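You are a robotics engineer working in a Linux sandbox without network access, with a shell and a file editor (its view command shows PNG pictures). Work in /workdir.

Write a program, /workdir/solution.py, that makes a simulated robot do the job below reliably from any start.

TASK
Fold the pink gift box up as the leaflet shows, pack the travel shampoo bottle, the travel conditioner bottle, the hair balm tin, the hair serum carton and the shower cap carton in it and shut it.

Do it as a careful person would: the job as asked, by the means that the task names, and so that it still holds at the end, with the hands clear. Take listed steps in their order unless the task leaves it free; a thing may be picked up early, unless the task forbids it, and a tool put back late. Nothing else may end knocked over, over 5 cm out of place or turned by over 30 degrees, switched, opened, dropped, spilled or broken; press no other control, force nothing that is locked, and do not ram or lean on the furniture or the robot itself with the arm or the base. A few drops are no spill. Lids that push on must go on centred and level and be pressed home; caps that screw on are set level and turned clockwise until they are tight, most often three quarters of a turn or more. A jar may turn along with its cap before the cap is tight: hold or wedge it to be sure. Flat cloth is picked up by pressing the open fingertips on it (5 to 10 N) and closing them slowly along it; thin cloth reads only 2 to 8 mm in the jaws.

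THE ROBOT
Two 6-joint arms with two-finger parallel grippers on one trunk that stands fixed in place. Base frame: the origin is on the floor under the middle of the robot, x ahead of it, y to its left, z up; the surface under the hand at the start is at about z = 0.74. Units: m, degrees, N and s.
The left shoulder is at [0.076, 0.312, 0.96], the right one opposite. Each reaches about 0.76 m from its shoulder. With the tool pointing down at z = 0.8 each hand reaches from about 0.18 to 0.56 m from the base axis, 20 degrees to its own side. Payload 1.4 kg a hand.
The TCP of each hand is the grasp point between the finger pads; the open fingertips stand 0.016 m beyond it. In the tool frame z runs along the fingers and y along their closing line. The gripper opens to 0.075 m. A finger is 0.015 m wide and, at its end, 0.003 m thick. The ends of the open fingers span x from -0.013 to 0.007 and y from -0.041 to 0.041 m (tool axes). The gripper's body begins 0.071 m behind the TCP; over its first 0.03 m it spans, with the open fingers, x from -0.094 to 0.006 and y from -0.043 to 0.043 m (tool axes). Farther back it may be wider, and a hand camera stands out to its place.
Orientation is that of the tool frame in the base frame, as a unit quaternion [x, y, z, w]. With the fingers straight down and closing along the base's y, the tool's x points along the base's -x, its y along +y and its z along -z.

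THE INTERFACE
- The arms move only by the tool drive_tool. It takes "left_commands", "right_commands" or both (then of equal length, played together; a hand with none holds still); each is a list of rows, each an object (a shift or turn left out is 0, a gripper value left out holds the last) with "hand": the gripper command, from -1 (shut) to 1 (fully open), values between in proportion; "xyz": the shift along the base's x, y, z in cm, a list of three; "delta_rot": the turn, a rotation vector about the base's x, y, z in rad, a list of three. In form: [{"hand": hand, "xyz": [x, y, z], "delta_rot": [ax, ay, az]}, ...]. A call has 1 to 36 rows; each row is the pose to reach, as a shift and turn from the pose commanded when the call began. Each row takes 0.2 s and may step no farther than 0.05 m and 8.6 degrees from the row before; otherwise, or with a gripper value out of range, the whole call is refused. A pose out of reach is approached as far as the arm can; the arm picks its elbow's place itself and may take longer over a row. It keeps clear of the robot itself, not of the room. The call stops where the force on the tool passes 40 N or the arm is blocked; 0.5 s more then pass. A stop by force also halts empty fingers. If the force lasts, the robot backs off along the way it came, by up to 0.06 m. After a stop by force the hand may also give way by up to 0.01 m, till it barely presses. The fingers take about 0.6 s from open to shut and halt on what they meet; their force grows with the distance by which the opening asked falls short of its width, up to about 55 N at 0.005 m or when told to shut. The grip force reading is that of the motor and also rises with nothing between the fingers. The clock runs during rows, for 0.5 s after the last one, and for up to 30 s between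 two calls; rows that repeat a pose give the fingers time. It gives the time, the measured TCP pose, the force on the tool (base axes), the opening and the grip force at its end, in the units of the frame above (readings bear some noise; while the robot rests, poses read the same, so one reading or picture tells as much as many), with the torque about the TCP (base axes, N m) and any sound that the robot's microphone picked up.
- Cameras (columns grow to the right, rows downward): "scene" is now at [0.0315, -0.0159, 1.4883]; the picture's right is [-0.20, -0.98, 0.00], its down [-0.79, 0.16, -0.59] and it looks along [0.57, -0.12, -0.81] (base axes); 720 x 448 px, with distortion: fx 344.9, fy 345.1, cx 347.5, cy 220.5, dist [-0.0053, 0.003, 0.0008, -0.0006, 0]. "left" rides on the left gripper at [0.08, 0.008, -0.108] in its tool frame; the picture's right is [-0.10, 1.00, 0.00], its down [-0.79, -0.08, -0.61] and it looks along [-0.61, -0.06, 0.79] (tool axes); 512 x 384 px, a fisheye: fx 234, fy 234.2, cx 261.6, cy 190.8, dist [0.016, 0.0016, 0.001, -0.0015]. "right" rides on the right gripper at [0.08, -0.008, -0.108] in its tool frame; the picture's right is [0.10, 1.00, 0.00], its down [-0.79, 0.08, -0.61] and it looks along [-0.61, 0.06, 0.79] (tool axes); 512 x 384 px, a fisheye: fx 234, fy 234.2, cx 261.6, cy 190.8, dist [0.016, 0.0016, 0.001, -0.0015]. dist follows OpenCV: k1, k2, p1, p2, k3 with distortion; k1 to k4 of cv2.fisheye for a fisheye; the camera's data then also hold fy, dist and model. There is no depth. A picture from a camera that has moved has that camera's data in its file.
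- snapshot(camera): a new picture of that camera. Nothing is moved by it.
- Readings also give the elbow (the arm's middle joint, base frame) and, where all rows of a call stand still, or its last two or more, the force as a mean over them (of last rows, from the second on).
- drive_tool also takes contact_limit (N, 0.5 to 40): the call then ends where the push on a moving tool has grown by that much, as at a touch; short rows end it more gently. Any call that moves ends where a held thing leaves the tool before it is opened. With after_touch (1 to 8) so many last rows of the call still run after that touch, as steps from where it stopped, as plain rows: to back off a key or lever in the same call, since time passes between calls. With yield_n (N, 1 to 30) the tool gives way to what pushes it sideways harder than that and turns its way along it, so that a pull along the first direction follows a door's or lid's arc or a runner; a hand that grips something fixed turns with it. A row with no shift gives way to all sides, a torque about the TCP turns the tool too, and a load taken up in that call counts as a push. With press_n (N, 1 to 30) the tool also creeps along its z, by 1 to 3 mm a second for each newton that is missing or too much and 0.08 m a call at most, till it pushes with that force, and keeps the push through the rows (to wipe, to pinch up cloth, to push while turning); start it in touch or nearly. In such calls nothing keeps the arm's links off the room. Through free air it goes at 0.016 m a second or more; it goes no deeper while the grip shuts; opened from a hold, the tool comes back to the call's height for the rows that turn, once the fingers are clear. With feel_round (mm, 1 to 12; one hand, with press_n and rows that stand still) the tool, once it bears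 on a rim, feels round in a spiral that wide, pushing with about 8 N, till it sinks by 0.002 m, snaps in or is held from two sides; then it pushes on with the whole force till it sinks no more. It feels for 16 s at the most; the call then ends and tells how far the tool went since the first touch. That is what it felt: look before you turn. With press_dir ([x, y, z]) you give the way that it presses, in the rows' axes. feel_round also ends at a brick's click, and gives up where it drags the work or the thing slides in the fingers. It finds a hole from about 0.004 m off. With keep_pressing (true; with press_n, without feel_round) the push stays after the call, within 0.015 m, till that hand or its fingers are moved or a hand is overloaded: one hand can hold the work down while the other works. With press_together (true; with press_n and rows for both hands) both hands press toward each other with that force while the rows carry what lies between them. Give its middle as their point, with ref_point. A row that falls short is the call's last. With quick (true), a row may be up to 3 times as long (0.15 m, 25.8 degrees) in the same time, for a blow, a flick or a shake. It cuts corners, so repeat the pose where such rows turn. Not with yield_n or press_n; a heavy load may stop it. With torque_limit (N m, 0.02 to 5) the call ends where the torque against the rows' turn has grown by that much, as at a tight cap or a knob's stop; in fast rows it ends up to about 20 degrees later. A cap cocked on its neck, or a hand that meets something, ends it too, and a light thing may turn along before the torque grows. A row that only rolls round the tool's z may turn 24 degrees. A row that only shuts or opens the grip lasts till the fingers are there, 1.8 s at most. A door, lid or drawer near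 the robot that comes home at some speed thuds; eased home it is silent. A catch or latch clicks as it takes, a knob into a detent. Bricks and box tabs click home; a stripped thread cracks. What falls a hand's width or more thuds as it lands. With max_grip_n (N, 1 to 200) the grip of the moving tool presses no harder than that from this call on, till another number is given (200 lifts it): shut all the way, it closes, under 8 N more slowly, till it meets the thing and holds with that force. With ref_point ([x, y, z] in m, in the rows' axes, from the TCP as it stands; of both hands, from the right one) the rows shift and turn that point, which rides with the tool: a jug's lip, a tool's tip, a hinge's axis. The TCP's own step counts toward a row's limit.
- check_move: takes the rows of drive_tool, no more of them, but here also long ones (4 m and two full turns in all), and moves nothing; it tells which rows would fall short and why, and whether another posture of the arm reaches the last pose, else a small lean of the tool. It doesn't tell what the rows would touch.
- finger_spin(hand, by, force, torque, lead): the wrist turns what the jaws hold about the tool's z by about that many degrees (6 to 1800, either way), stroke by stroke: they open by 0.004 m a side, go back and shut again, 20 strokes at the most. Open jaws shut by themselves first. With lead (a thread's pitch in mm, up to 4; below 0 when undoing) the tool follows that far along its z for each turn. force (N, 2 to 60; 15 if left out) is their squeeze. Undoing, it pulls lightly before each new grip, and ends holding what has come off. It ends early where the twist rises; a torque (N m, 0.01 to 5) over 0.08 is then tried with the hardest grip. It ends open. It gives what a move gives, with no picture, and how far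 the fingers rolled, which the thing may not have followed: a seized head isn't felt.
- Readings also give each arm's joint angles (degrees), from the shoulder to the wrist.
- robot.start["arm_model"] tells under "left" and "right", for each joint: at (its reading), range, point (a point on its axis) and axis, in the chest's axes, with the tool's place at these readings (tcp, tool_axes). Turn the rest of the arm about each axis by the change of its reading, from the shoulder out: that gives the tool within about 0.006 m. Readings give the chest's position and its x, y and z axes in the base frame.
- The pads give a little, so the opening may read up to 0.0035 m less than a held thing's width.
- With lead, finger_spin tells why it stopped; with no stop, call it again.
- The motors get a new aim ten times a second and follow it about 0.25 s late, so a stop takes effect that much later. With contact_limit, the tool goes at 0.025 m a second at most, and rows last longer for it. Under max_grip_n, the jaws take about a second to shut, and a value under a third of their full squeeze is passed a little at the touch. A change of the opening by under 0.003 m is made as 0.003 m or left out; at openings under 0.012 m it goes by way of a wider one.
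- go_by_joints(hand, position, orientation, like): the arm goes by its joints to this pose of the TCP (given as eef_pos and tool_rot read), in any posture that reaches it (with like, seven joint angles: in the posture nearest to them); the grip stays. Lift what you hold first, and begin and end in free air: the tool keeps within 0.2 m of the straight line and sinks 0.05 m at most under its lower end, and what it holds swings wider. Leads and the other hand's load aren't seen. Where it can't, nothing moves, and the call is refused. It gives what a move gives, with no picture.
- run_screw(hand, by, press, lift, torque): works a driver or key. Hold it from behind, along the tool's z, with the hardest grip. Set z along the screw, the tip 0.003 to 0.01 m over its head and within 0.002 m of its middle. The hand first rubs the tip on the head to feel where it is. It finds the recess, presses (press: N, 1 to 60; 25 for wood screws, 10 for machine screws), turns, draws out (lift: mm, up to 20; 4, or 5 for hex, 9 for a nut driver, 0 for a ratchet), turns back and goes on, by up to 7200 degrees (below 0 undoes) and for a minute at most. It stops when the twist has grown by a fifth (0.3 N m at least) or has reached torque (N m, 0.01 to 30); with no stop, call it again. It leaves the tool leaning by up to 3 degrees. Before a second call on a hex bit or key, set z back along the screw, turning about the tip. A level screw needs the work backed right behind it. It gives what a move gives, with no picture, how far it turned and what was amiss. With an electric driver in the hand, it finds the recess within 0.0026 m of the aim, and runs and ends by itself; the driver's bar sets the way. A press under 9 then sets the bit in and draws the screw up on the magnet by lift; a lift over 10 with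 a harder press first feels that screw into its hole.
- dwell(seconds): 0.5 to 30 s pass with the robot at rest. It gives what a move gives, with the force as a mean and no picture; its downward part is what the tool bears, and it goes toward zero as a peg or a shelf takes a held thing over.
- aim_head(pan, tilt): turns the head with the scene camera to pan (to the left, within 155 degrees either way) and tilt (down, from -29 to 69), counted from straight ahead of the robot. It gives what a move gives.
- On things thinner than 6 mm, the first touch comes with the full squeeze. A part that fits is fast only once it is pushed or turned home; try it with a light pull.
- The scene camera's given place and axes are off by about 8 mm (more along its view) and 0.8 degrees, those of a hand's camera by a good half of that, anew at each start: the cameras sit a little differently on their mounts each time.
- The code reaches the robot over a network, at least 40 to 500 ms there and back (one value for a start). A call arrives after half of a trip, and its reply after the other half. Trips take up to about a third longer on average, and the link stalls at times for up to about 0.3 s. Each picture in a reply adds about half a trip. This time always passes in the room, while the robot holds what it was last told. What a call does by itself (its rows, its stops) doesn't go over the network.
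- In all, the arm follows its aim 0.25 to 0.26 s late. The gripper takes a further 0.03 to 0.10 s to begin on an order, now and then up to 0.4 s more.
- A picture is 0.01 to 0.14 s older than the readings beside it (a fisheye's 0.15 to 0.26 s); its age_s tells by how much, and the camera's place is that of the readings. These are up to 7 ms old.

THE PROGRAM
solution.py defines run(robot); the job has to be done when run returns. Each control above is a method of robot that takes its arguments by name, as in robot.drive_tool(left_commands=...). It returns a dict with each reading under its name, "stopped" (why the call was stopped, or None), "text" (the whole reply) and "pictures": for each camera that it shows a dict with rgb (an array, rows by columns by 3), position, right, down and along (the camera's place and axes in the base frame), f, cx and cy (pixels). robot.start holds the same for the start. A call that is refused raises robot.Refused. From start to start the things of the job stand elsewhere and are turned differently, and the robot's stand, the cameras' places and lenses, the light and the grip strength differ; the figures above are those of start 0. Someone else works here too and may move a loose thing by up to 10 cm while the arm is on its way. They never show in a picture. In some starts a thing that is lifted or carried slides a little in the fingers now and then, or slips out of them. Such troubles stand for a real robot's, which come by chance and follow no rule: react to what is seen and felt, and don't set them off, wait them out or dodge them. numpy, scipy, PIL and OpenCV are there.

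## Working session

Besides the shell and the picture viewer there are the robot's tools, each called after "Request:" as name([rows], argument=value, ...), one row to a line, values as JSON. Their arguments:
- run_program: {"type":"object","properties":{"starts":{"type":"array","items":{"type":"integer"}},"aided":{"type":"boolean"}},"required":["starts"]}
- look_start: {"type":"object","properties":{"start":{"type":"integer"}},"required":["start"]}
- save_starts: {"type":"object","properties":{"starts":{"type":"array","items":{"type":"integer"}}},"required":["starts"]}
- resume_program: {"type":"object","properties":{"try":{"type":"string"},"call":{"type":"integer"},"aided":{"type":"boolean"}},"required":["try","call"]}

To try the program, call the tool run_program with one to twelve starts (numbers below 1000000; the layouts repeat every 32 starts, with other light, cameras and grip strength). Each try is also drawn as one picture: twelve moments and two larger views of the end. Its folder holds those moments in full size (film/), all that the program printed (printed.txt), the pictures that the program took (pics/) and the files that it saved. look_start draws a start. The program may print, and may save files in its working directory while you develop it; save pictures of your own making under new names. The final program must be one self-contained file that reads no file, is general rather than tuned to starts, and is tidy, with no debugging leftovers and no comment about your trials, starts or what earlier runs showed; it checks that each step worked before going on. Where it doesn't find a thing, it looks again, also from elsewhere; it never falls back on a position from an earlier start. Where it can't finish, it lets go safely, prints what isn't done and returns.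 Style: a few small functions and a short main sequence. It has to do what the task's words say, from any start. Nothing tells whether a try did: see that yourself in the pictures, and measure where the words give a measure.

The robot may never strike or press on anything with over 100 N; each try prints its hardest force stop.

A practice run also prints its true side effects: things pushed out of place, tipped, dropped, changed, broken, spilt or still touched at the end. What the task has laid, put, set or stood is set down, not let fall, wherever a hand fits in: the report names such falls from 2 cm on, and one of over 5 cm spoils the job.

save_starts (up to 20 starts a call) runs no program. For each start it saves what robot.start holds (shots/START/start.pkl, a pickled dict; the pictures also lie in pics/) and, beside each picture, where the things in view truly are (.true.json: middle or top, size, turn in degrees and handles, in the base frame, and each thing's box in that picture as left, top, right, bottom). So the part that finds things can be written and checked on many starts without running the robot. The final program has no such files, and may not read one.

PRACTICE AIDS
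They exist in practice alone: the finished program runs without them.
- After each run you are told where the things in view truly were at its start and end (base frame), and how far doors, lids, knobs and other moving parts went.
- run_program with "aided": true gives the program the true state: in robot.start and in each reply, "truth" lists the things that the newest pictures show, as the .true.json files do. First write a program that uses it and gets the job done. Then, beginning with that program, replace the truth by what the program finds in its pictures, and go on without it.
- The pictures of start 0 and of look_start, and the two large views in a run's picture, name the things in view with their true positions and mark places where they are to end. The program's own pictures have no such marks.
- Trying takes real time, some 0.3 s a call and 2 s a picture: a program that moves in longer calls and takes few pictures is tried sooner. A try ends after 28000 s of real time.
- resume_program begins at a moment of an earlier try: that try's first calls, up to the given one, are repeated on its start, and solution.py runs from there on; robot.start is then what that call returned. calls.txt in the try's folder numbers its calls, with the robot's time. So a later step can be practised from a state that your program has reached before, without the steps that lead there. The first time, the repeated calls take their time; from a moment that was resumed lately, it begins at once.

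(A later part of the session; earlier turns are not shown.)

```bash
cd /workdir; cat src/c_rig.py src/d_items.py
```

```text
# ---------------------------------------------------------------- moving

Waypoint = namedtuple('Waypoint', 'tip axes grip force torque')
WORLD = V(0, 0, 0)                              # a frame on the table, like the box's: x, y and yaw
PLATFORM = V(.19, 0, .89)                       # the upper front edge of what the arms stand on
PARK = {hand: V(.26, .5 * side, .21) for hand, side in SIDE.items()}


def at(tip=None, axes=None, grip=None, force=NONE, torque=NONE):
    """A waypoint: fingertip, tool axes, opening, and what the hand exerts there. None keeps the last."""
    return Waypoint(tip, axes, grip, V(*force), V(*torque))


def shifted(waypoint, by, **changes):
    return waypoint._replace(tip=waypoint.tip + by, **changes)


def placed(frame):
    return V(*frame[:2], TABLE), Rz(frame[2])


class Arm:
    """One arm: its calibration, the pose that it aims at, and the pose that it was told for that."""

    def __init__(self, hand):
        self.side, self.errors, self.sightings = SIDE[hand], np.zeros(22), []
        self.aim, self.told, self.upset = None, None, True

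    def command(self, tip, R, wrench):
        q = joints_for(self.side, tip, R, self.errors, wrench)
        return forward(self.side, np.clip(q, LIMITS[:, 0] + (1, 1, 6, 1, 1, 1), LIMITS[:, 1] - 1))[:2]

    def reaches(self, tip, R):
        """Whether the joints have some room at this pose, and the camera is clear of the robot's platform."""
        q = joints_for(self.side, tip, R, self.errors)
        clear = norm(np.maximum(tip + R @ (.09, 0, -.135) - PLATFORM, 0)[::2]) > .045
        return clear and np.all((q > LIMITS[:, 0] + (8, 8, 24, 6, 8, 8)) & (q < LIMITS[:, 1] - 6))

    def between(self, a, b, t):
        """The aim at the share t of the way from a to b; wide turns go the way the joints do."""
        swing = rotvec(b[1] @ a[1].T)
        qa, qb = [joints_for(self.side, *end[:2], self.errors) for end in (a, b)]
        R = turn(t * swing) @ a[1] if abs(qb - qa).max() < 70 else true_pose(
            self.side, qa + t * (qb - qa), self.errors)[1]
        return a[0] + t * (b[0] - a[0]), R, a[2] + t * (b[2] - a[2])

    def camera(self, q, errors=None):
        """The hand camera's place and axes at these joint readings; without any, on the tool."""
        errors = self.errors if errors is None else errors
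        tip, R = (NONE, np.eye(3)) if q is None else true_pose(self.side, q, errors)
        axes = Rz(self.side * 5.6) @ Ry(-37.7) @ Rz(90)
        return tip + R @ (V(.0798, .0079 * self.side, -.1238) + errors[16:19] / 1000), R @ turn(errors[19:]) @ axes


class Rig:
    """The robot, with what is known of its arms, its scene camera and the box."""

    def __init__(self, robot):
        self.robot, self.reply, self.clicks = robot, dict(robot.start), 0
        self.arms = {hand: Arm(hand) for hand in SIDE}
        self.box, self.folds, self.scene, self.held, self.packed = WORLD, {}, None, None, set()
        self.stopped = False
        for hand in SIDE:
            self.stay(hand)

    def call(self, control, **arguments):
        reply = getattr(self.robot, control)(**arguments)
        self.reply.update(reply)
        self.clicks += sum(line.count('click') for line in reply['text'].split('\n') if 'heard' in line)
        return reply

    def reading(self, hand):
        R = Rotation.from_quat(self.reply[hand + '_tool_rot']).as_matrix()
        return self.reply[hand + '_eef_pos'] + R @ TIP, R

    def stay(self, hand, told=None):
        """Take the pose at which a hand stands for its aim."""
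        arm, pose = self.arms[hand], self.reading(hand)
        arm.told, arm.upset = told or pose, True
        arm.aim = (*true_pose(arm.side, inverse(arm.side, *pose), arm.errors), np.zeros(6))

    def pose(self, hand, frame=None):
        """Where the fingertips are, and the tool's axes, in a frame (the box's if none is given)."""
        origin, Q = placed(self.box if frame is None else frame)
        tip, R = true_pose(SIDE[hand], inverse(SIDE[hand], *self.reading(hand)), self.arms[hand].errors)
        return Q.T @ (tip - origin), Q.T @ R

    def lag(self, hand):
        """How far the fingertips are from their aim, in the box's axes."""
        origin, Q = placed(self.box)
        return self.pose(hand)[0] - Q.T @ (self.arms[hand].aim[0] - origin)

    def opening(self, hand):
        return self.reply[hand + '_opening']

    def move(self, frame=None, step=.04, swing=8, hold=0, max_grip_n=None, **paths):
        """Take one or both hands through their waypoints. False if they were stopped on the way."""
        origin, Q = placed(self.box if frame is None else frame)
        for hand in paths:
            if self.arms[hand].upset:
                self.settle(hand)
        legs, aims = [], {hand: self.arms[hand].aim for hand in paths}
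        for i in range(max(map(len, paths.values()))):
            points = {hand: path[min(i, len(path) - 1)] for hand, path in paths.items()}
            aims = {hand: (aims[hand][0] if w.tip is None else origin + Q @ w.tip,
                           aims[hand][1] if w.axes is None else Q @ w.axes,
                           np.r_[Q @ w.force, Q @ w.torque]) for hand, w in points.items()}
            legs.append((aims, {hand: w.grip for hand, w in points.items()}))
        for _ in range(4):
            rows = [(i, row, grips) for i, (aims, grips) in enumerate(legs) for row in self.rows(aims, step, swing)]
            pushing = {hand: arm.aim for hand, arm in self.arms.items() if arm.aim[2].any()}
            leg = self.play(rows + rows[-1:] * hold, {'max_grip_n': max_grip_n} if max_grip_n else {})
            self.stopped = leg is not None
            if max_grip_n or 'left the tool' not in (self.reply['stopped'] or ''):
                break
            legs = [({**pushing, **aims}, grips) for aims, grips in legs[leg:]]
        return not self.stopped

    def rows(self, aims, step, swing):
        """The poses to tell the arms on the way to new aims, in steps that they accept."""
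        arms = {hand: self.arms[hand] for hand in aims}
        count = max(max(norm(aims[h][0] - arm.aim[0]) / step, norm(rotvec(aims[h][1] @ arm.aim[1].T)) / swing,
                        norm(arm.command(*aims[h])[0] - arm.command(*arm.aim)[0]) / step / 2,
                        norm((aims[h][2] - arm.aim[2])[:3]) / 6)
                    for h, arm in arms.items())
        count = max(1, int(np.ceil(count - 1e-6)))
        way = {h: [arm.command(*arm.between(arm.aim, aims[h], t)) for t in np.linspace(0, 1, count + 1)[1:]]
               for h, arm in arms.items()}
        for hand, arm in arms.items():
            arm.aim = aims[hand]
        return [dict(zip(way, poses)) for poses in zip(*way.values())]

    def play(self, rows, options):
        """Send the rows. Gives the number of the leg in which a call was stopped, else None."""
        sent = [(0, {hand: self.arms[hand].told for hand in rows[0][1]}, {})]
        for leg, poses, grips in rows:
            last = sent[-1][1]
            turns = {h: rotvec(R @ last[h][1].T) for h, (_, R) in poses.items()}
            parts = 1 + int(max(max(norm(poses[h][0] - last[h][0]) / .046, norm(turns[h]) / 8.4) for h in poses))
            sent += [(leg, {h: (last[h][0] + t * (poses[h][0] - last[h][0]), turn(t * turns[h]) @ last[h][1])
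                            for h in poses}, grips) for t in np.linspace(0, 1, parts + 1)[1:]]
        for batch in (sent[i:i + 36] for i in range(1, len(sent), 36)):
            commands = {hand + '_commands': [self.row(hand, *poses[hand], grips.get(hand)) for _, poses, grips in batch]
                        for hand in batch[0][1]}
            reply = self.call('drive_tool', **commands, **options)
            halt = re.search(r'(?:stopped in|the arm can:) row (\d+)', reply['stopped'] or reply['text'])
            leg, poses, _ = batch[:int(halt[1]) if halt else None][-1]
            for hand in SIDE:
                if reply['stopped']:
                    self.stay(hand)
                elif f'{hand} hand out of reach' in reply['text']:
                    self.stay(hand, poses.get(hand))
                elif hand in poses:
                    self.arms[hand].told = poses[hand]
            if halt or reply['stopped']:
                return leg
        return None

    def row(self, hand, tip, R, grip):
        tip0, R0 = self.arms[hand].told
        row = {'xyz': list(100 * (tip - tip0 - (R - R0) @ TIP)), 'delta_rot': list(np.radians(rotvec(R @ R0.T)))}
        return row if grip is None else {**row, 'hand': float(np.clip(2 * grip / OPEN - 1, -1, 1))}

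    def set_grip(self, hand, opening, force=None):
        """Open or shut a hand in place."""
        wrench = placed(self.box)[1].T @ self.arms[hand].aim[2].reshape(2, 3).T
        self.move(**{hand: [at(None, None, opening, *wrench.T)]}, hold=1, max_grip_n=force)

    def settle(self, hand):
        """Tell a hand its pose outright, which clears any offset that a stop has left."""
        arm = self.arms[hand]
        tip, R = arm.command(*arm.aim)
        try:
            self.call('go_by_joints', hand=hand, position=list(tip - R @ TIP),
                      orientation=list(Rotation.from_matrix(R).as_quat()))
            arm.told, arm.upset = (tip, R), False
        except self.robot.Refused:
            pass

    def leaning(self, hand, tip, axes):
        """These tool axes, leant toward the arm's foot as little as lets it reach the tip (table frame)."""
        inward = foot(SIDE[hand]) - tip
        leans = sorted(range(-20, 61, 4), key=abs)
        tilts = [turn(np.cross(Z, inward) / norm(inward[:2]) * lean) @ axes for lean in leans]
        return next((R for R in tilts if self.arms[hand].reaches(tip + TABLE * Z, R)), axes)

    def travel(self, hand, to, frame=None, clear=.1, hold=0):
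        """Go to a waypoint, at least this high on the way."""
        origin, Q = placed(self.box if frame is None else frame)
        here, R = self.pose(hand, WORLD)
        tip, axes = origin - TABLE * Z + Q @ to.tip, Q @ to.axes
        way = [at(V(*p[:2], clear), self.leaning(hand, V(*p[:2], clear), M), grip)
               for p, M, grip in ((here, R, None), (tip, axes, to.grip)) if p[2] < clear - .02]
        return self.move(WORLD, hold=hold, **{hand: way + [at(tip, axes, to.grip)]})

    def withdraw(self, hand, by=.06 * Z, grip=None):
        """Stop pushing and move off from wherever the fingertips have got to."""
        here, R = self.pose(hand)
        self.move(step=.02, **{hand: [at(here, R, grip), at(here + by / 5), at(here + by)]})

    def park(self, hand, clear=.1):
        """Take a hand out of the way and out of the scene camera's view of the table."""
        if norm(self.pose(hand, WORLD)[0] - PARK[hand]) > .04:
            axes = self.leaning(hand, PARK[hand], down(180 + 30 * SIDE[hand]))
            self.travel(hand, at(PARK[hand], axes, OPEN), WORLD, clear)

    def readings_of(self, hand, picture):
        """The joint readings at which a hand's picture was taken."""
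        (place, axes), (offset, mount) = camera_pose(picture), self.arms[hand].camera(None, np.zeros(22))
        R = Rotation.from_matrix(axes @ mount.T).as_matrix()
        return inverse(SIDE[hand], place - R @ offset, R)

    def view(self, camera='scene'):
        picture = self.call('snapshot', camera=camera)['pictures'][camera]
        if camera == 'scene':
            return View(picture, self.scene)
        return View(picture, self.arms[camera].camera(self.readings_of(camera, picture)))


# ---------------------------------------------------------------- calibrating the arms on the flat blank

LIKELY = np.r_[np.zeros(14), .8, 1, np.zeros(6)]
DOUBT = np.r_[[2.2] * 6, 1, 1, .1, [10] * 3, .2, .3, .5, 1, [4] * 3, [.5] * 3]


def weight(fit, lever, play):
    """Whitening for a camera pose: the fit's own doubt, plus play (m, degrees) at a lever's end."""
    G = np.block([[np.eye(3), np.cross(np.eye(3), lever).T * np.radians(1)], [np.zeros((3, 3)), np.eye(3)]])
    doubt = 4 * np.linalg.inv(fit.information + np.diag(np.repeat((100, .01), 3)))
    return np.linalg.inv(np.linalg.cholesky(doubt + G @ np.diag(np.repeat(play, 3) ** 2) @ G.T))


def solve_errors(arm):
    """The arm's errors that agree best with all that its camera has seen."""
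    def misfit(x):
        parts = [x]
        for q, place, axes, W in arm.sightings:
            p, R = arm.camera(q, LIKELY + x * DOUBT)
            r = W @ np.r_[p - place, rotvec(R @ axes.T)]
            parts.append(r / (1 + r @ r / 30) ** .4)
        return np.concatenate(parts)

    arm.errors = LIKELY + DOUBT * least_squares(misfit, (arm.errors - LIKELY) / DOUBT, max_nfev=8).x


def sight(rig, hand, play):
    """Learn from one picture of the blank, and at first of the fingers too. True if the blank was made out."""
    arm, view = rig.arms[hand], rig.view(hand)
    q = rig.readings_of(hand, view.lens)
    fit = refit_camera(view, box_cues(view), box_shape(rig.box, {}), (.02, 3), (40, 25, 12, 6, 3, 3))
    if fit.count > 60:
        arm.sightings.append((q, view.place, view.axes, weight(fit, view.place - rig.arms[hand].aim[0], play)))
    if len(arm.sightings) < 7:
        view.place, view.axes = arm.camera(None)
        cues = -view.light, view.kind['dark'], view.kind['bright']
        fingers = refit_camera(view, cues, finger_shape(), (.008, .25), (20, 12, 6, 3, 3))
        if fingers.count > 50:
            arm.sightings.append((None, view.place, view.axes, weight(fingers, view.place, (.0005, 1))))
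    solve_errors(arm)
    arm.aim = (*true_pose(arm.side, inverse(arm.side, *arm.told), arm.errors), np.zeros(6))
    return fit.count > 60


def survey(rig):
    """Find the flat blank with both hands out of the way, and correct the scene camera's pose by it."""
    for _ in range(3):
        for hand in SIDE:
            rig.park(hand)
        view = rig.view()
        pose = find_blank(view)
        if pose is not None:
            refit_camera(view, box_cues(view), box_shape(pose, {}), (.008, .8), (4, 3, 2))
            rig.box, rig.scene = pose, (view.place, view.axes)
            return view
    raise Stuck('the flat box is not in view')


def calibrate(rig, hand, poses, play):
    """Look at the blank from several poses; again if it was moved meanwhile or seldom made out."""
    arm = rig.arms[hand]
    for _ in range(3):
        before, box, seen = list(arm.sightings), rig.box, 0
        for tip, axes in poses(rig, hand):
            rig.travel(hand, at(tip, rig.leaning(hand, tip, axes), OPEN), WORLD, clear=.05, hold=1)
            seen += sight(rig, hand, play)
        survey(rig)
        if seen >= 3 and norm((rig.box - box) * (1, 1, .004)) < .005:
            return
        arm.sightings = before
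    raise Stuck(f'the {hand} arm could not be calibrated')


def recentre(rig):
    """A shift that both arms share is mostly the scene camera's own: take it out of everything."""
    shift = .6 * np.mean([arm.errors[9:12] for arm in rig.arms.values()], 0) * (1, 1, 0) / 1000
    rig.box, rig.scene = rig.box - shift, (rig.scene[0] - shift, rig.scene[1])
    for arm in rig.arms.values():
        arm.errors[9:12] -= 1000 * shift
        arm.aim = (arm.aim[0] - shift, *arm.aim[1:])
        arm.sightings = [(q, place - shift * (q is not None), *rest) for q, place, *rest in arm.sightings]


def round_about(rig, hand):
    """High poses that look at the blank wherever it lies."""
    middle = rig.box[:2] + Rz(rig.box[2])[:2, :2] @ (0, -.07)
    if hand == 'left':
        spots = [(.3, .02, .16, 20), (.42, -.02, .12, -20), (.52, .04, .14, 0), (.48, .2, .16, 15), (.3, .22, .17, -10)]
    else:
        spots = [(*(np.minimum(middle, (.48, 1)) + d[:2]), *d[2:]) for d in (
            (-.12, -.03, .16, 0), (-.06, .12, .12, 10), (.02, .05, .14, 40), (-.04, -.12, .12, -10))]
    for x, y, z, aside in spots:
        home = heading(foot(SIDE[hand])[:2] - (x, y))
        away = (x, y) - middle
        azimuth = home + np.clip(wrap(heading(away) + aside - home), -85, 85)
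        yield V(max(x, .3), y, z), down(azimuth, *(away * 35))


def as_at_work(rig, hand):
    """Poses over the blank like those in which a hand will work on it."""
    origin, Q = placed(rig.box)
    for x, y, z, *posture in {
        'left': [(-.03, .06, .09, 180, -12, 0), (-.09, .07, .08, 235, 8, 18), (.05, .08, .1, 225, -27, 22),
                 (0, .16, .07, 180, 0, 22), (0, .08, .13, 140, -15, 10), (-.02, .17, .09, 100, 0, 15),
                 (-.11, .06, .07, 90, 0, 5)],
        'right': [(0, -.2, .08, 180, 0, 35), (-.02, -.3, .07, 180, 0, -35), (-.09, -.08, .08, 270, 0, -20),
                  (.08, -.12, .08, 270, 0, 0), (.08, -.02, .15, 290, -10, -25), (.03, -.08, .17, 180, -15, -35),
                  (-.08, -.11, .07, 125, 5, 0), (.06, -.05, .1, 90, 0, -20), (.1, -.05, .07, 90, 5, 0)]}[hand]:
        yield origin - TABLE * Z + Q @ (x, y, z), Q @ down(*posture)


# ---------------------------------------------------------------- handling the items (left hand)

GRASP_HIGH, CARRY_HIGH, ITEM_GRIP = .009, .078, 25
TABLE_TOP = grid((.15, .85), (-.2, .55), .004)


def in_the_way(name, pose):
    corners = V(*centred(ITEMS[name].length, ITEMS[name].width)) @ Rz(pose[2])[:2, :2].T + pose[:2]
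    return any(x < .63 and y < .13 for x, y in corners)


def distance(places):
    return norm(places[..., :2] - foot(1)[:2], axis=-1)


def look_for(rig, names):
    """Where the items lie, and the table's bare places: from the scene camera, and if need be from the hand's."""
    rig.park('left')
    view = rig.view()
    found = find_items(view)
    bare = cv2.medianBlur(np.uint8(view.from_above(view.kind['table'], TABLE_TOP, TABLE + .01) > .5), 3)
    for x, y in ((.35, .28), (.5, .25), (.5, .05), (.33, .05)):
        if any(name not in found for name in names):
            tip = V(x, y, .17)
            axes = rig.leaning('left', tip, down(heading(foot(1) - tip)))
            rig.travel('left', at(tip, axes, OPEN), WORLD, hold=1)
            found = {**find_items(rig.view('left')), **found}
    return found, bare


def free_spot(name, bare):
    """A clear place on the table for an item, out of the box's way and in easy reach."""
    item, (x, y) = ITEMS[name], np.moveaxis(TABLE_TOP, 2, 0)
    for margins in ((.06, .035), (.04, .02), (.025, .01)):
        clear = cv2.erode(bare, np.ones(np.int32((V(item.width, item.length) + margins) / .004)), borderValue=0)
        good = (clear > 0) & (x > .3) & (x < .53) & (y > .145 + item.length / 2) & (y < .4)
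        if good.any():
            return V(*TABLE_TOP[good][(y + x / 2)[good].argmin()], -90)
    raise Stuck(f'there is no room to lay the {name} aside')


def drag_goal(pose, bare):
    """The place in easy reach to which an item can be slid by the shortest and clearest way."""
    room = cv2.distanceTransform(bare, cv2.DIST_L2, 3) * .004
    x, y = np.moveaxis(TABLE_TOP, 2, 0)
    goals = TABLE_TOP[(distance(TABLE_TOP) < .46) & (x > .38) & (y > 0) & (y < .33)
                      & (norm(TABLE_TOP - pose[:2], axis=2) > .025)]
    tight = np.maximum(.06 - sample(room, (np.linspace(pose[:2], goals, 12) - TABLE_TOP[0, 0])[..., ::-1] / .004), 0)
    return goals[(norm(goals - pose[:2], axis=1) + 4 * tight.mean(0) + 4 * tight[-1]).argmin()]


def grasp_axes(rig, name, pose, place):
    """Tool axes that take an item across its width and can lay it at the place; None if there are none."""
    def reached(spot, azimuth, lean):
        return all(rig.arms['left'].reaches(V(*spot[:2], TABLE + high), Rz(azimuth) @ down(0, lean))
                   for high in (GRASP_HIGH, CARRY_HIGH))

    home = heading(foot(1)[:2] - pose[:2])
    along = home + wrap(pose[2] - home, 180)
    azimuths = home + V(0, 45, -45) if ITEMS[name].colour == 'white' else (along, along - np.sign(along - home) * 180)
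    for lean, azimuth in itertools.product((0, 6, 12, 18, 24), azimuths):
        if reached(pose, azimuth, lean) and reached(place, place[2] + 180, lean):
            return Rz(azimuth) @ down(0, lean)
    return None


def reaching(rig, spot, high, force=NONE):
    """The shut left hand over a spot, its camera to one side so that it can lean far."""
    axes = rig.leaning('left', V(*spot, .045), down(heading(foot(1)[:2] - spot) - 85))
    return at(V(*spot, high), axes, 0, force)


def slide_item(rig, name, pose, goal):
    """Slide an item toward the goal with the fingertips on its top. They creep, so they start at its far edge."""
    item, way = ITEMS[name], (goal - pose[:2]) / norm(goal - pose[:2])
    along, across = abs(Rz(-pose[2])[:2, :2] @ way) + 1e-6
    half = min(item.length / along * (.7 if len(item.labels) > 1 else 1), item.width / across, item.length) / 2
    behind = min(.005 if item.colour == 'white' else half - .011, .722 - distance(pose))
    stroke = min(max(3.5 * (behind + half - .012), .03), 1.15 * norm(goal - pose[:2]))
    start = pose[:2] - behind * way
    rig.move(WORLD, step=.015, left=[reaching(rig, start, high) for high in (.07, .055, .04, .028)]
             + [reaching(rig, start, .02, -4 * Z)])
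    if abs(rig.lag('left')[2]) > .009:
        stroke = 0
    else:
        rig.move(WORLD, step=.01, left=[reaching(rig, start + d * way, .02, (*1.5 * way, -4))
                                        for d in np.linspace(0, stroke, 4)])
    rig.withdraw('left', .04 * Z)
    return pose + (*.85 * stroke * way, 0)


def holds(rig, name):
    return -.006 < rig.opening('left') - ITEMS[name].width < .004


def pick(rig, name, pose, bare, place):
    """Take an item and lift it. Gives how far the tool leans toward its camera, or None without the item."""
    bare = bare | (norm(TABLE_TOP - pose[:2], axis=2) < ITEMS[name].length / 2 + .02)
    for _ in range(10):
        axes = grasp_axes(rig, name, pose, place)
        nearer = foot(1)[:2] + (pose[:2] - foot(1)[:2]) * min(1, .66 / distance(pose))
        over = reaching(rig, nearer, CARRY_HIGH) if axes is None else at(V(*pose[:2], CARRY_HIGH), axes)
        rig.travel('left', over._replace(grip=OPEN), WORLD, CARRY_HIGH, hold=1)
        last, pose = pose, find_items(rig.view('left'), pose[:2], .14).get(name)
        if pose is None:
            return None
        if norm(pose[:2] - last[:2]) < .025:
            if axes is not None:
                return grasp(rig, name, pose, Rz(wrap(pose[2] - last[2], 180) * (ITEMS[name].colour != 'white')) @ axes)
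            pose = slide_item(rig, name, pose, drag_goal(pose, bare))
    return None


def grasp(rig, name, pose, axes):
    grip = min(ITEMS[name].width + .024, OPEN)
    rig.move(WORLD, left=[at(V(*pose[:2], high), axes, grip) for high in (.05, .03, GRASP_HIGH)], step=.02)
    rig.set_grip('left', 0, ITEM_GRIP)
    if holds(rig, name) and rig.move(WORLD, left=[at(V(*pose[:2], CARRY_HIGH))], step=.025, max_grip_n=ITEM_GRIP):
        if holds(rig, name):
            return -np.degrees(np.arcsin(axes[2, 0]))
    let_go(rig, name)
    return None


def let_go(rig, name, margin=.02):
    rig.set_grip('left', max(ITEMS[name].width, rig.opening('left')) + margin, 200)
    here = rig.pose('left', WORLD)[0]
    rig.move(WORLD, left=[at(V(*here[:2], max(here[2], CARRY_HIGH)))], step=.025)


def put(rig, name, place, lean, floor=0, margin=.02):
    """Set the held item down at a place, or just beside if it meets something. False if it was lost on the way."""
    for x, y in ((0, 0), (0, .006), (0, -.006), (-.007, 0), (.005, 0), (0, 0)):
        for high, step in ((CARRY_HIGH, .035), (floor + GRASP_HIGH, .015)):
            if holds(rig, name):
                rig.move(place, left=[at(V(x, y, high), down(180, -lean))], step=step, max_grip_n=ITEM_GRIP)
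        if not holds(rig, name) or (not rig.stopped and rig.lag('left')[2] < .009):
            break
    carried = holds(rig, name)
    let_go(rig, name, margin)
    return carried


def make_room(rig):
    """Lay aside the items that lie where the box will be folded."""
    for _ in range(10):
        found, bare = look_for(rig, ITEMS)
        names = [name for name in found if in_the_way(name, found[name])]
        if not names:
            return True
        name = min(names, key=lambda name: distance(found[name]))
        spot = free_spot(name, bare)
        lean = pick(rig, name, found[name], bare, spot)
        if lean is not None:
            put(rig, name, spot, lean)
    return False


def is_packed(rig, pose):
    return np.all(abs(Rz(-rig.box[2])[:2, :2] @ (pose[:2] - rig.box[:2])) < .08)


def place_for(rig, name):
    return rig.box + Rz(rig.box[2]) @ (*ITEMS[name].place, 0)


def pack(rig):
    """Put the items into the open box, the nearest first, till none is seen outside it."""
    for _ in range(10):
        found, bare = look_for(rig, set(ITEMS) - rig.packed)
        locate(rig)
        outside = [name for name in found if not is_packed(rig, found[name])]
        rig.packed = rig.packed.union(found).difference(outside)
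        if not outside:
            return len(rig.packed) == len(ITEMS)
        name = min(outside, key=lambda name: distance(found[name]))
        lean = pick(rig, name, found[name], bare, place_for(rig, name))
        if lean is not None:
            locate(rig)
            if put(rig, name, place_for(rig, name), lean, 2 * HALF, .005):
                rig.packed.add(name)
    return False
```

```bash
cd /workdir; cat src/e_hold.py src/g_shut.py src/h_main.py
```

```text
# ---------------------------------------------------------------- finding, holding and moving the box

FLAT_PLACE = V(.393, -.115, -4)                 # where both hands reach all round the blank
LID_PLACE = V(.475, -.01, -28)                  # where the right hand can roll both wings
PACKING_PLACE = V(.395, -.015, -6)              # where the left hand reaches all of the box's floor

Grip = namedtuple('Grip', 'hand tip axes thickness press')
GRIPS = {'far side': Grip('right', V(SIDE_X, -.055, .004), down(90, 0, -15), .003, 18),
         'near side': Grip('right', V(-SIDE_X, -.06, .004), down(270, 0, -20), .003, 18),
         'front': Grip('left', V(-.035, EAR_Y, .026), down(180, -12), .009, 12)}


def near(pose, other, within=.012):
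    return norm(pose[:2] - other[:2]) < within and abs(pose[2] - other[2]) < 300 * within


def locate(rig, *names):
    """Measure where the box stands and how far the named panels are folded. True if it had not moved much."""
    before = rig.box
    rig.box, angles = measure_box(rig.view(), rig.box, rig.folds, names)
    rig.folds.update(angles)
    return near(rig.box, before, .02)


def recognise(rig, *states):
    """Take the one of these sets of folds that suits the picture best, and give its number."""
    view, states = rig.view(), [{**rig.folds, **state} for state in states]
    poses = [measure_box(view, rig.box, state, ())[0] for state in states]
    best = np.argmax([view.match(box_shape(*guess)) for guess in zip(poses, states)])
    rig.box, rig.folds = poses[best], states[best]
    return best


def slide_blank(rig):
    """Slide the flat blank under the fingertips toward where it is folded."""
    spots = {'left': V(-.02, .13, 2 * HALF), 'right': V(0, -.2, 2 * HALF)}
    start, goal = rig.box, FLAT_PLACE
    origin, Q = placed(start)
    if distance(origin + Q @ spots['left']) > .6:
        nearest = min(points[:, 0].min() for points, _ in box_shape(start, {}))
        spots, goal = {'right': V(-.03, -.05, 2 * HALF)}, V(max(goal[0], start[0] + .23 - nearest), goal[1], start[2])
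    frames = [placed(start + t * (goal - start)) for t in np.linspace(0, 1.15, 5)]
    paths = {}
    for hand, spot in spots.items():
        tips = [origin + Q @ spot - TABLE * Z for origin, Q in frames]
        pull = 4.4 * (tips[-1] - tips[0]) / (norm(tips[-1] - tips[0]) + .002) - 8 * Z
        axes = [rig.leaning(hand, tip + .04 * Z, down(180 - 70 * SIDE[hand], 0, 12 * SIDE[hand])) for tip in tips]
        paths[hand] = [at(tip, R, 0, pull) for tip, R in zip(tips, axes)]
        rig.travel(hand, shifted(paths[hand][0], .03 * Z, force=NONE), WORLD, clear=.06)
    if locate(rig):
        rig.move(WORLD, step=.01, **{hand: [shifted(way[0], .006 * Z, force=NONE), way[0]._replace(force=-8 * Z), *way]
                                     for hand, way in paths.items()})
        rig.move(WORLD, step=.005, **{hand: [shifted(way[-1], (way[-1].tip - rig.pose(hand, WORLD)[0]) * (1, 1, 0))]
                                      for hand, way in paths.items()})
        ends = {hand: rig.pose(hand, WORLD)[0] for hand in paths}
        rig.move(WORLD, step=.015, **{hand: [at(end, force=-4 * Z), at(end + .03 * Z)] for hand, end in ends.items()})
        rig.box = goal
        locate(rig)


def lay_out(rig, within=.012):
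    for tries in range(6):
        if near(rig.box, FLAT_PLACE, within + .001 * tries):
            return True
        slide_blank(rig)
    return False


def holding(rig, force=NONE, pitch=0, up=0):
    """The waypoint of the hand that holds the box, with the box pitched about the crease that it rests on."""
    origin, Q = placed(rig.box)
    _, tip, axes = rig.held
    pivot = Y * (BACK_Y if pitch > 0 else FRONT_Y + HALF)
    return at(pivot + Rx(pitch) @ (Q.T @ (tip - origin) + up * Z - pivot), Rx(pitch) @ Q.T @ axes, None, force)


def release(rig):
    """Let go of the box, if it is held."""
    if rig.held:
        hand, loose = GRIPS[rig.held[0]].hand, holding(rig)
        rig.move(**{hand: [loose]})
        rig.set_grip(hand, .035)
        rig.move(**{hand: [shifted(loose, .075 * Z)]})
        rig.held = None


def pinches(rig, wall):
    return abs(rig.opening(GRIPS[wall].hand) - GRIPS[wall].thickness) < .6 * GRIPS[wall].thickness + .0005


def take(rig, wall, place):
    """Hold the box down by a wall, at this place."""
    hand, tip, axes, _, press = GRIPS[wall]
    for _ in range(5):
        if rig.held and rig.held[0] == wall and pinches(rig, wall):
            if near(rig.box, place):
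                return
            carry(rig, place)
            continue
        release(rig)
        rig.travel(hand, at(tip + .07 * Z, axes, .038), clear=.08)
        if locate(rig):
            rig.move(step=.03, **{hand: [at(tip + up * Z, axes) for up in (.07, .008, .002)] + [at(tip, force=-3 * Z)]})
            rig.set_grip(hand, 0)
            rig.move(**{hand: [at(force=-press * Z)]})
            rig.held = (wall, *rig.arms[hand].aim[:2])
            locate(rig)
    raise Stuck(f'the box could not be taken by its {wall}')


def carry(rig, place):
    wall, lifted, level = rig.held[0], holding(rig, up=.004), holding(rig)
    hand = GRIPS[wall].hand
    rig.move(**{hand: [level, lifted]})
    rig.box = place
    rig.move(step=.025, swing=5, **{hand: [lifted, level, level._replace(force=-GRIPS[wall].press * Z)]})
    rig.held = (wall, *rig.arms[hand].aim[:2])
    locate(rig)


def jaw(axes, way):
    """The line along which the fingers close, pointing this way."""
    return axes[:, 1] * np.sign(axes[:, 1] @ way)


def touching(point, lever, axes, grip, force):
    """The waypoint at which a spot of a finger, this far from the fingertips' middle, pushes at a point."""
    return at(point - lever, axes, grip, force, np.cross(lever, force))


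def strayed(rig, hand, limit=.025):
    """Whether a pushing hand was stopped or has run away from its aim, as it does when it slips off."""
    return rig.stopped or norm(rig.lag(hand)) > limit


def stand_back(rig):
    """Let go of the box, and take the hands up and apart."""
    release(rig)
    low = {hand: rig.pose(hand, WORLD) for hand in SIDE if rig.pose(hand, WORLD)[0][2] < .15}
    for up, apart in ((0, 0), (.05, 0), (.05, .06)) if low else ():
        rig.move(WORLD, step=.02,
                 **{hand: [at(tip + (0, apart * SIDE[hand], up), R)] for hand, (tip, R) in low.items()})
    for hand in SIDE:
        rig.park(hand)


# ---------------------------------------------------------------- shutting

def straddle(back, lid, lean, grip, force=(0, 0), down_by=.022):
    """The right hand's rear finger behind the lid's end and its front finger over the flap."""
    corner, _, ahead = on_lid(back, lid, LID + HALF)
    axes = down(180, -110 * max(corner[2] - .03, 0) - 8 * (back + lid > 100), lean)
    tip = corner + down_by * (-ahead if back + lid > 90 + lean else axes[:, 2])
    return touching(tip + .06 * X, -jaw(axes, Y) * grip / 2, axes, grip, V(0, *force))


def vee(lid, flap, push=0, press=0, up=0, radius=.026, wider=0):
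    """The left hand's upper fingertip on the lid and its lower one on the flap."""
    corner, inward, ahead = on_lid(90, lid, LID)
    angle = 90 + lid + flap
    into = V(0, sin(angle), cos(angle))
    upper, lower = corner - .05 * ahead, corner + HALF * (inward - into) + radius * V(0, -cos(angle), sin(angle))
    across = (lower - upper) * (1 + wider / norm(lower - upper))
    axes = down(180, 0, heading((across[1], -across[2]))) @ Ry(-20)
    return at(upper + across / 2 + (-.05, 0, up), axes, norm(across), push * into - press * Z,
              np.cross(across / 2, push * into + press * Z))


def backstop(push=0, gap=0, up=0):
    """The right hand's shut fingers behind the back wall."""
    return at(V(-.05, BACK_Y - .005 - gap, .036 + up), down(180, 0, -22), 0, push * Y)


def lift_lid(rig):
    """Tip the box to get a finger under the lid that lies flat, and raise it."""
    first = straddle(8, 4, -42, OPEN)
    rig.travel('right', shifted(first, V(0, -.045, .08)))
    rig.move(left=[holding(rig), holding(rig, pitch=-8, up=.002)],
             right=[shifted(first, V(0, -.045, 0)), shifted(first, V(0, -.02, -.005))])
    rig.move(step=.012, right=[straddle(8, 4, -42, OPEN, (1, 0))])
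    rig.move(left=[holding(rig), holding(rig, (0, -1, -12))], right=[straddle(8, 4, -42, OPEN, (1.5, .5))])
    rig.move(step=.025, right=[straddle(30, 10, -42, OPEN, (1.5, .5)), straddle(55, 16, -45, OPEN, (1.2, .3))])


def swing_lid_over(rig):
    """Bring the lid over till the flap hangs just over the front wall. False if it is held up on the way."""
    take(rig, 'front', PACKING_PLACE)
    if rig.folds['back'] < 20:
        lift_lid(rig)
    else:
        locate(rig, 'back', 'lid')
        behind = straddle(rig.folds['back'] - 5, rig.folds['lid'], -45, OPEN)
        rig.travel('right', shifted(behind, -.05 * behind.axes[:, 2]), clear=.2)
        rig.move(step=.02, right=[behind])
    rig.move(step=.025, right=[straddle(72, 20, -52, OPEN, (1, 0)), straddle(84, 20, -55, OPEN, (1.2, 0))])
    rig.move(step=.015, right=[straddle(84, 20, -55, grip, (1.2, 0)) for grip in (.065, .055, .045, .036)]
             + [straddle(87, 21, -30, .036, (1, -3.5))])
    release(rig)
    rig.move(left=[at(V(-.04, .19, .13), down(180, -15, 20), OPEN)])
    for stage in ((32, -24, .036, (.7, -2.5)), (45, -22, .04, (.5, -2)), (58, -25, .04, (0, -2)),
                  (68, -52, .03, (0, -1.5), .03)):
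        rig.move(step=.012, right=[straddle(90, *stage)])
        if strayed(rig, 'right', .03):
            rig.move(step=.015, right=[straddle(88, 24, -30, .04, (.5, -2)), straddle(80, 20, -52, OPEN),
                                       straddle(48, 16, -45, OPEN), straddle(48, 16, -45, OPEN, down_by=-.03)])
            return False
    rig.folds.update(back=90, lid=68)
    return locate(rig)


def lead_flap_in(rig, first):
    """Push the flap in with the lid at the first angle, then lower the lid. False if the flap catches on the wall."""
    more = 0
    for lid, flap, push in ((first, 80, 2), (first, 95, 3.3), (first + 1, 106, 4.2),
                            (71, 106, 4.2), (74, 106, 4.2), (77, 106, 4.2), (80, 104, 4)):
        waypoint = vee(lid, flap, push + more, 2 * (flap > 90))
        rig.move(step=.008, left=[waypoint], right=[backstop(-waypoint.force[1])])
        beyond = rig.lag('right')[1] - rig.lag('left')[1]
        if lid > 70 and (beyond < .002 or rig.lag('left')[2] > .01):
            rig.move(step=.01, left=[vee(lid - 3, 85, 1), vee(first - 3, 66)], right=[backstop(1)])
            return False
        more = np.clip(more - 120 * (beyond - .006), -2, 2.5)
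    return True


def tuck_flap(rig):
    """Hold the flap in while the lid goes down, and press the lid home. False if the flap would not go in."""
    def on_top(lid, press):
        axes = down(180, -13, -10)
        return touching(on_lid(90, lid, LID - .05)[0] - .05 * X, -.03 * jaw(axes, Y), axes, .06, -press * Z)

    rig.move(step=.02, left=[vee(66, 65, up=.04), vee(66, 65, up=.008), vee(68, 66, 1, 1)])
    rig.move(step=.03, right=[at(rig.pose('right')[0] + (0, -.02, .025)), backstop(0, .03, .07), backstop(0, .015),
                              backstop(1)])
    if not any(lead_flap_in(rig, lid) for lid in (67, 64, 61)):
        return False
    rig.move(step=.008, left=[vee(80, 98, 2, 3), vee(80, 94, 0, 3, radius=.02, wider=.008)],
             right=[backstop(2), backstop(1)])
    rig.move(step=.008, left=[on_top(81, 4), on_top(85, 6), on_top(90, 8)])
    rig.move(hold=5, left=[on_top(90, 11)], right=[backstop(3)])
    rig.move(step=.008, left=[on_top(90, 0), on_top(80, 0), on_top(68, 0)], right=[backstop(), backstop(0, .02)])
    return True


def shut(rig):
    """Shut the box. True if, with the hands away, it has the shut box's outline and no item shows."""
    tucked = swing_lid_over(rig) and tuck_flap(rig)
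    stand_back(rig)
    ajar = [dict(back=back, lid=lid, flap=65) for back, lid in ((4, 4), (55, 20), (55, 35), (55, 50), (55, 65))]
    if tucked and not find_items(rig.view(), rig.box[:2], .1):
        return recognise(rig, dict(back=90, lid=90, flap=90), *ajar) == 0
    recognise(rig, *ajar)
    return False


# ---------------------------------------------------------------- the job

def get_ready(rig):
    rig.call('aim_head', pan=0, tilt=58)
    survey(rig)
    for hand in SIDE:
        calibrate(rig, hand, round_about, (.002, .4))
    recentre(rig)
    return True


def fine_tune(rig):
    survey(rig)
    for hand in SIDE:
        calibrate(rig, hand, as_at_work, (.0008, .25))
    return True


def set_down(rig):
    rig.move(right=[at(V(0, -.25, .12), down(220, 0, -20))])
    take(rig, 'front', PACKING_PLACE)
    release(rig)
    rig.park('right')
    return True


STEPS = [('find the box', get_ready),
         ('make room', make_room),
         ('lay the box out', lay_out),
         ('calibrate the arms', fine_tune),
         ('fold the far side', fold_far_side),
         ('fold the near side', fold_near_side),
         ('fold the far front ear', fold_far_front_ear),
         ('fold the near front ear', fold_near_front_ear),
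         ('fold the front wall', fold_front_wall),
         ('fold the near back ear', partial(fold_back_ear, s=-1)),
         ('fold the far back ear', partial(fold_back_ear, s=1)),
         ('raise the back wall', raise_back_wall),
         ('fold the far wing', partial(roll_wing, s=1)),
         ('fold the near wing', partial(roll_wing, s=-1)),
         ('fold the flap', fold_flap),
         ('crease the far wing', partial(crease_wing, s=1)),
         ('crease the near wing', partial(crease_wing, s=-1)),
         ('set the box down', set_down),
         ('pack the items', pack),
         ('shut the lid', shut)]


def attempt(rig, name, step):
    for _ in range(5):
        if step(rig):
            return
        stand_back(rig)
        locate(rig)
    raise Stuck(f'five tries to {name} failed')


def run(robot):
    rig = Rig(robot)
    for i, (name, step) in enumerate(STEPS):
        try:
            attempt(rig, name, step)
        except (Stuck, robot.Refused) as trouble:
            print(f'Stopped: {trouble}. Not done:', ', '.join(name for name, _ in STEPS[i:]))
            stand_back(rig)
            break
```

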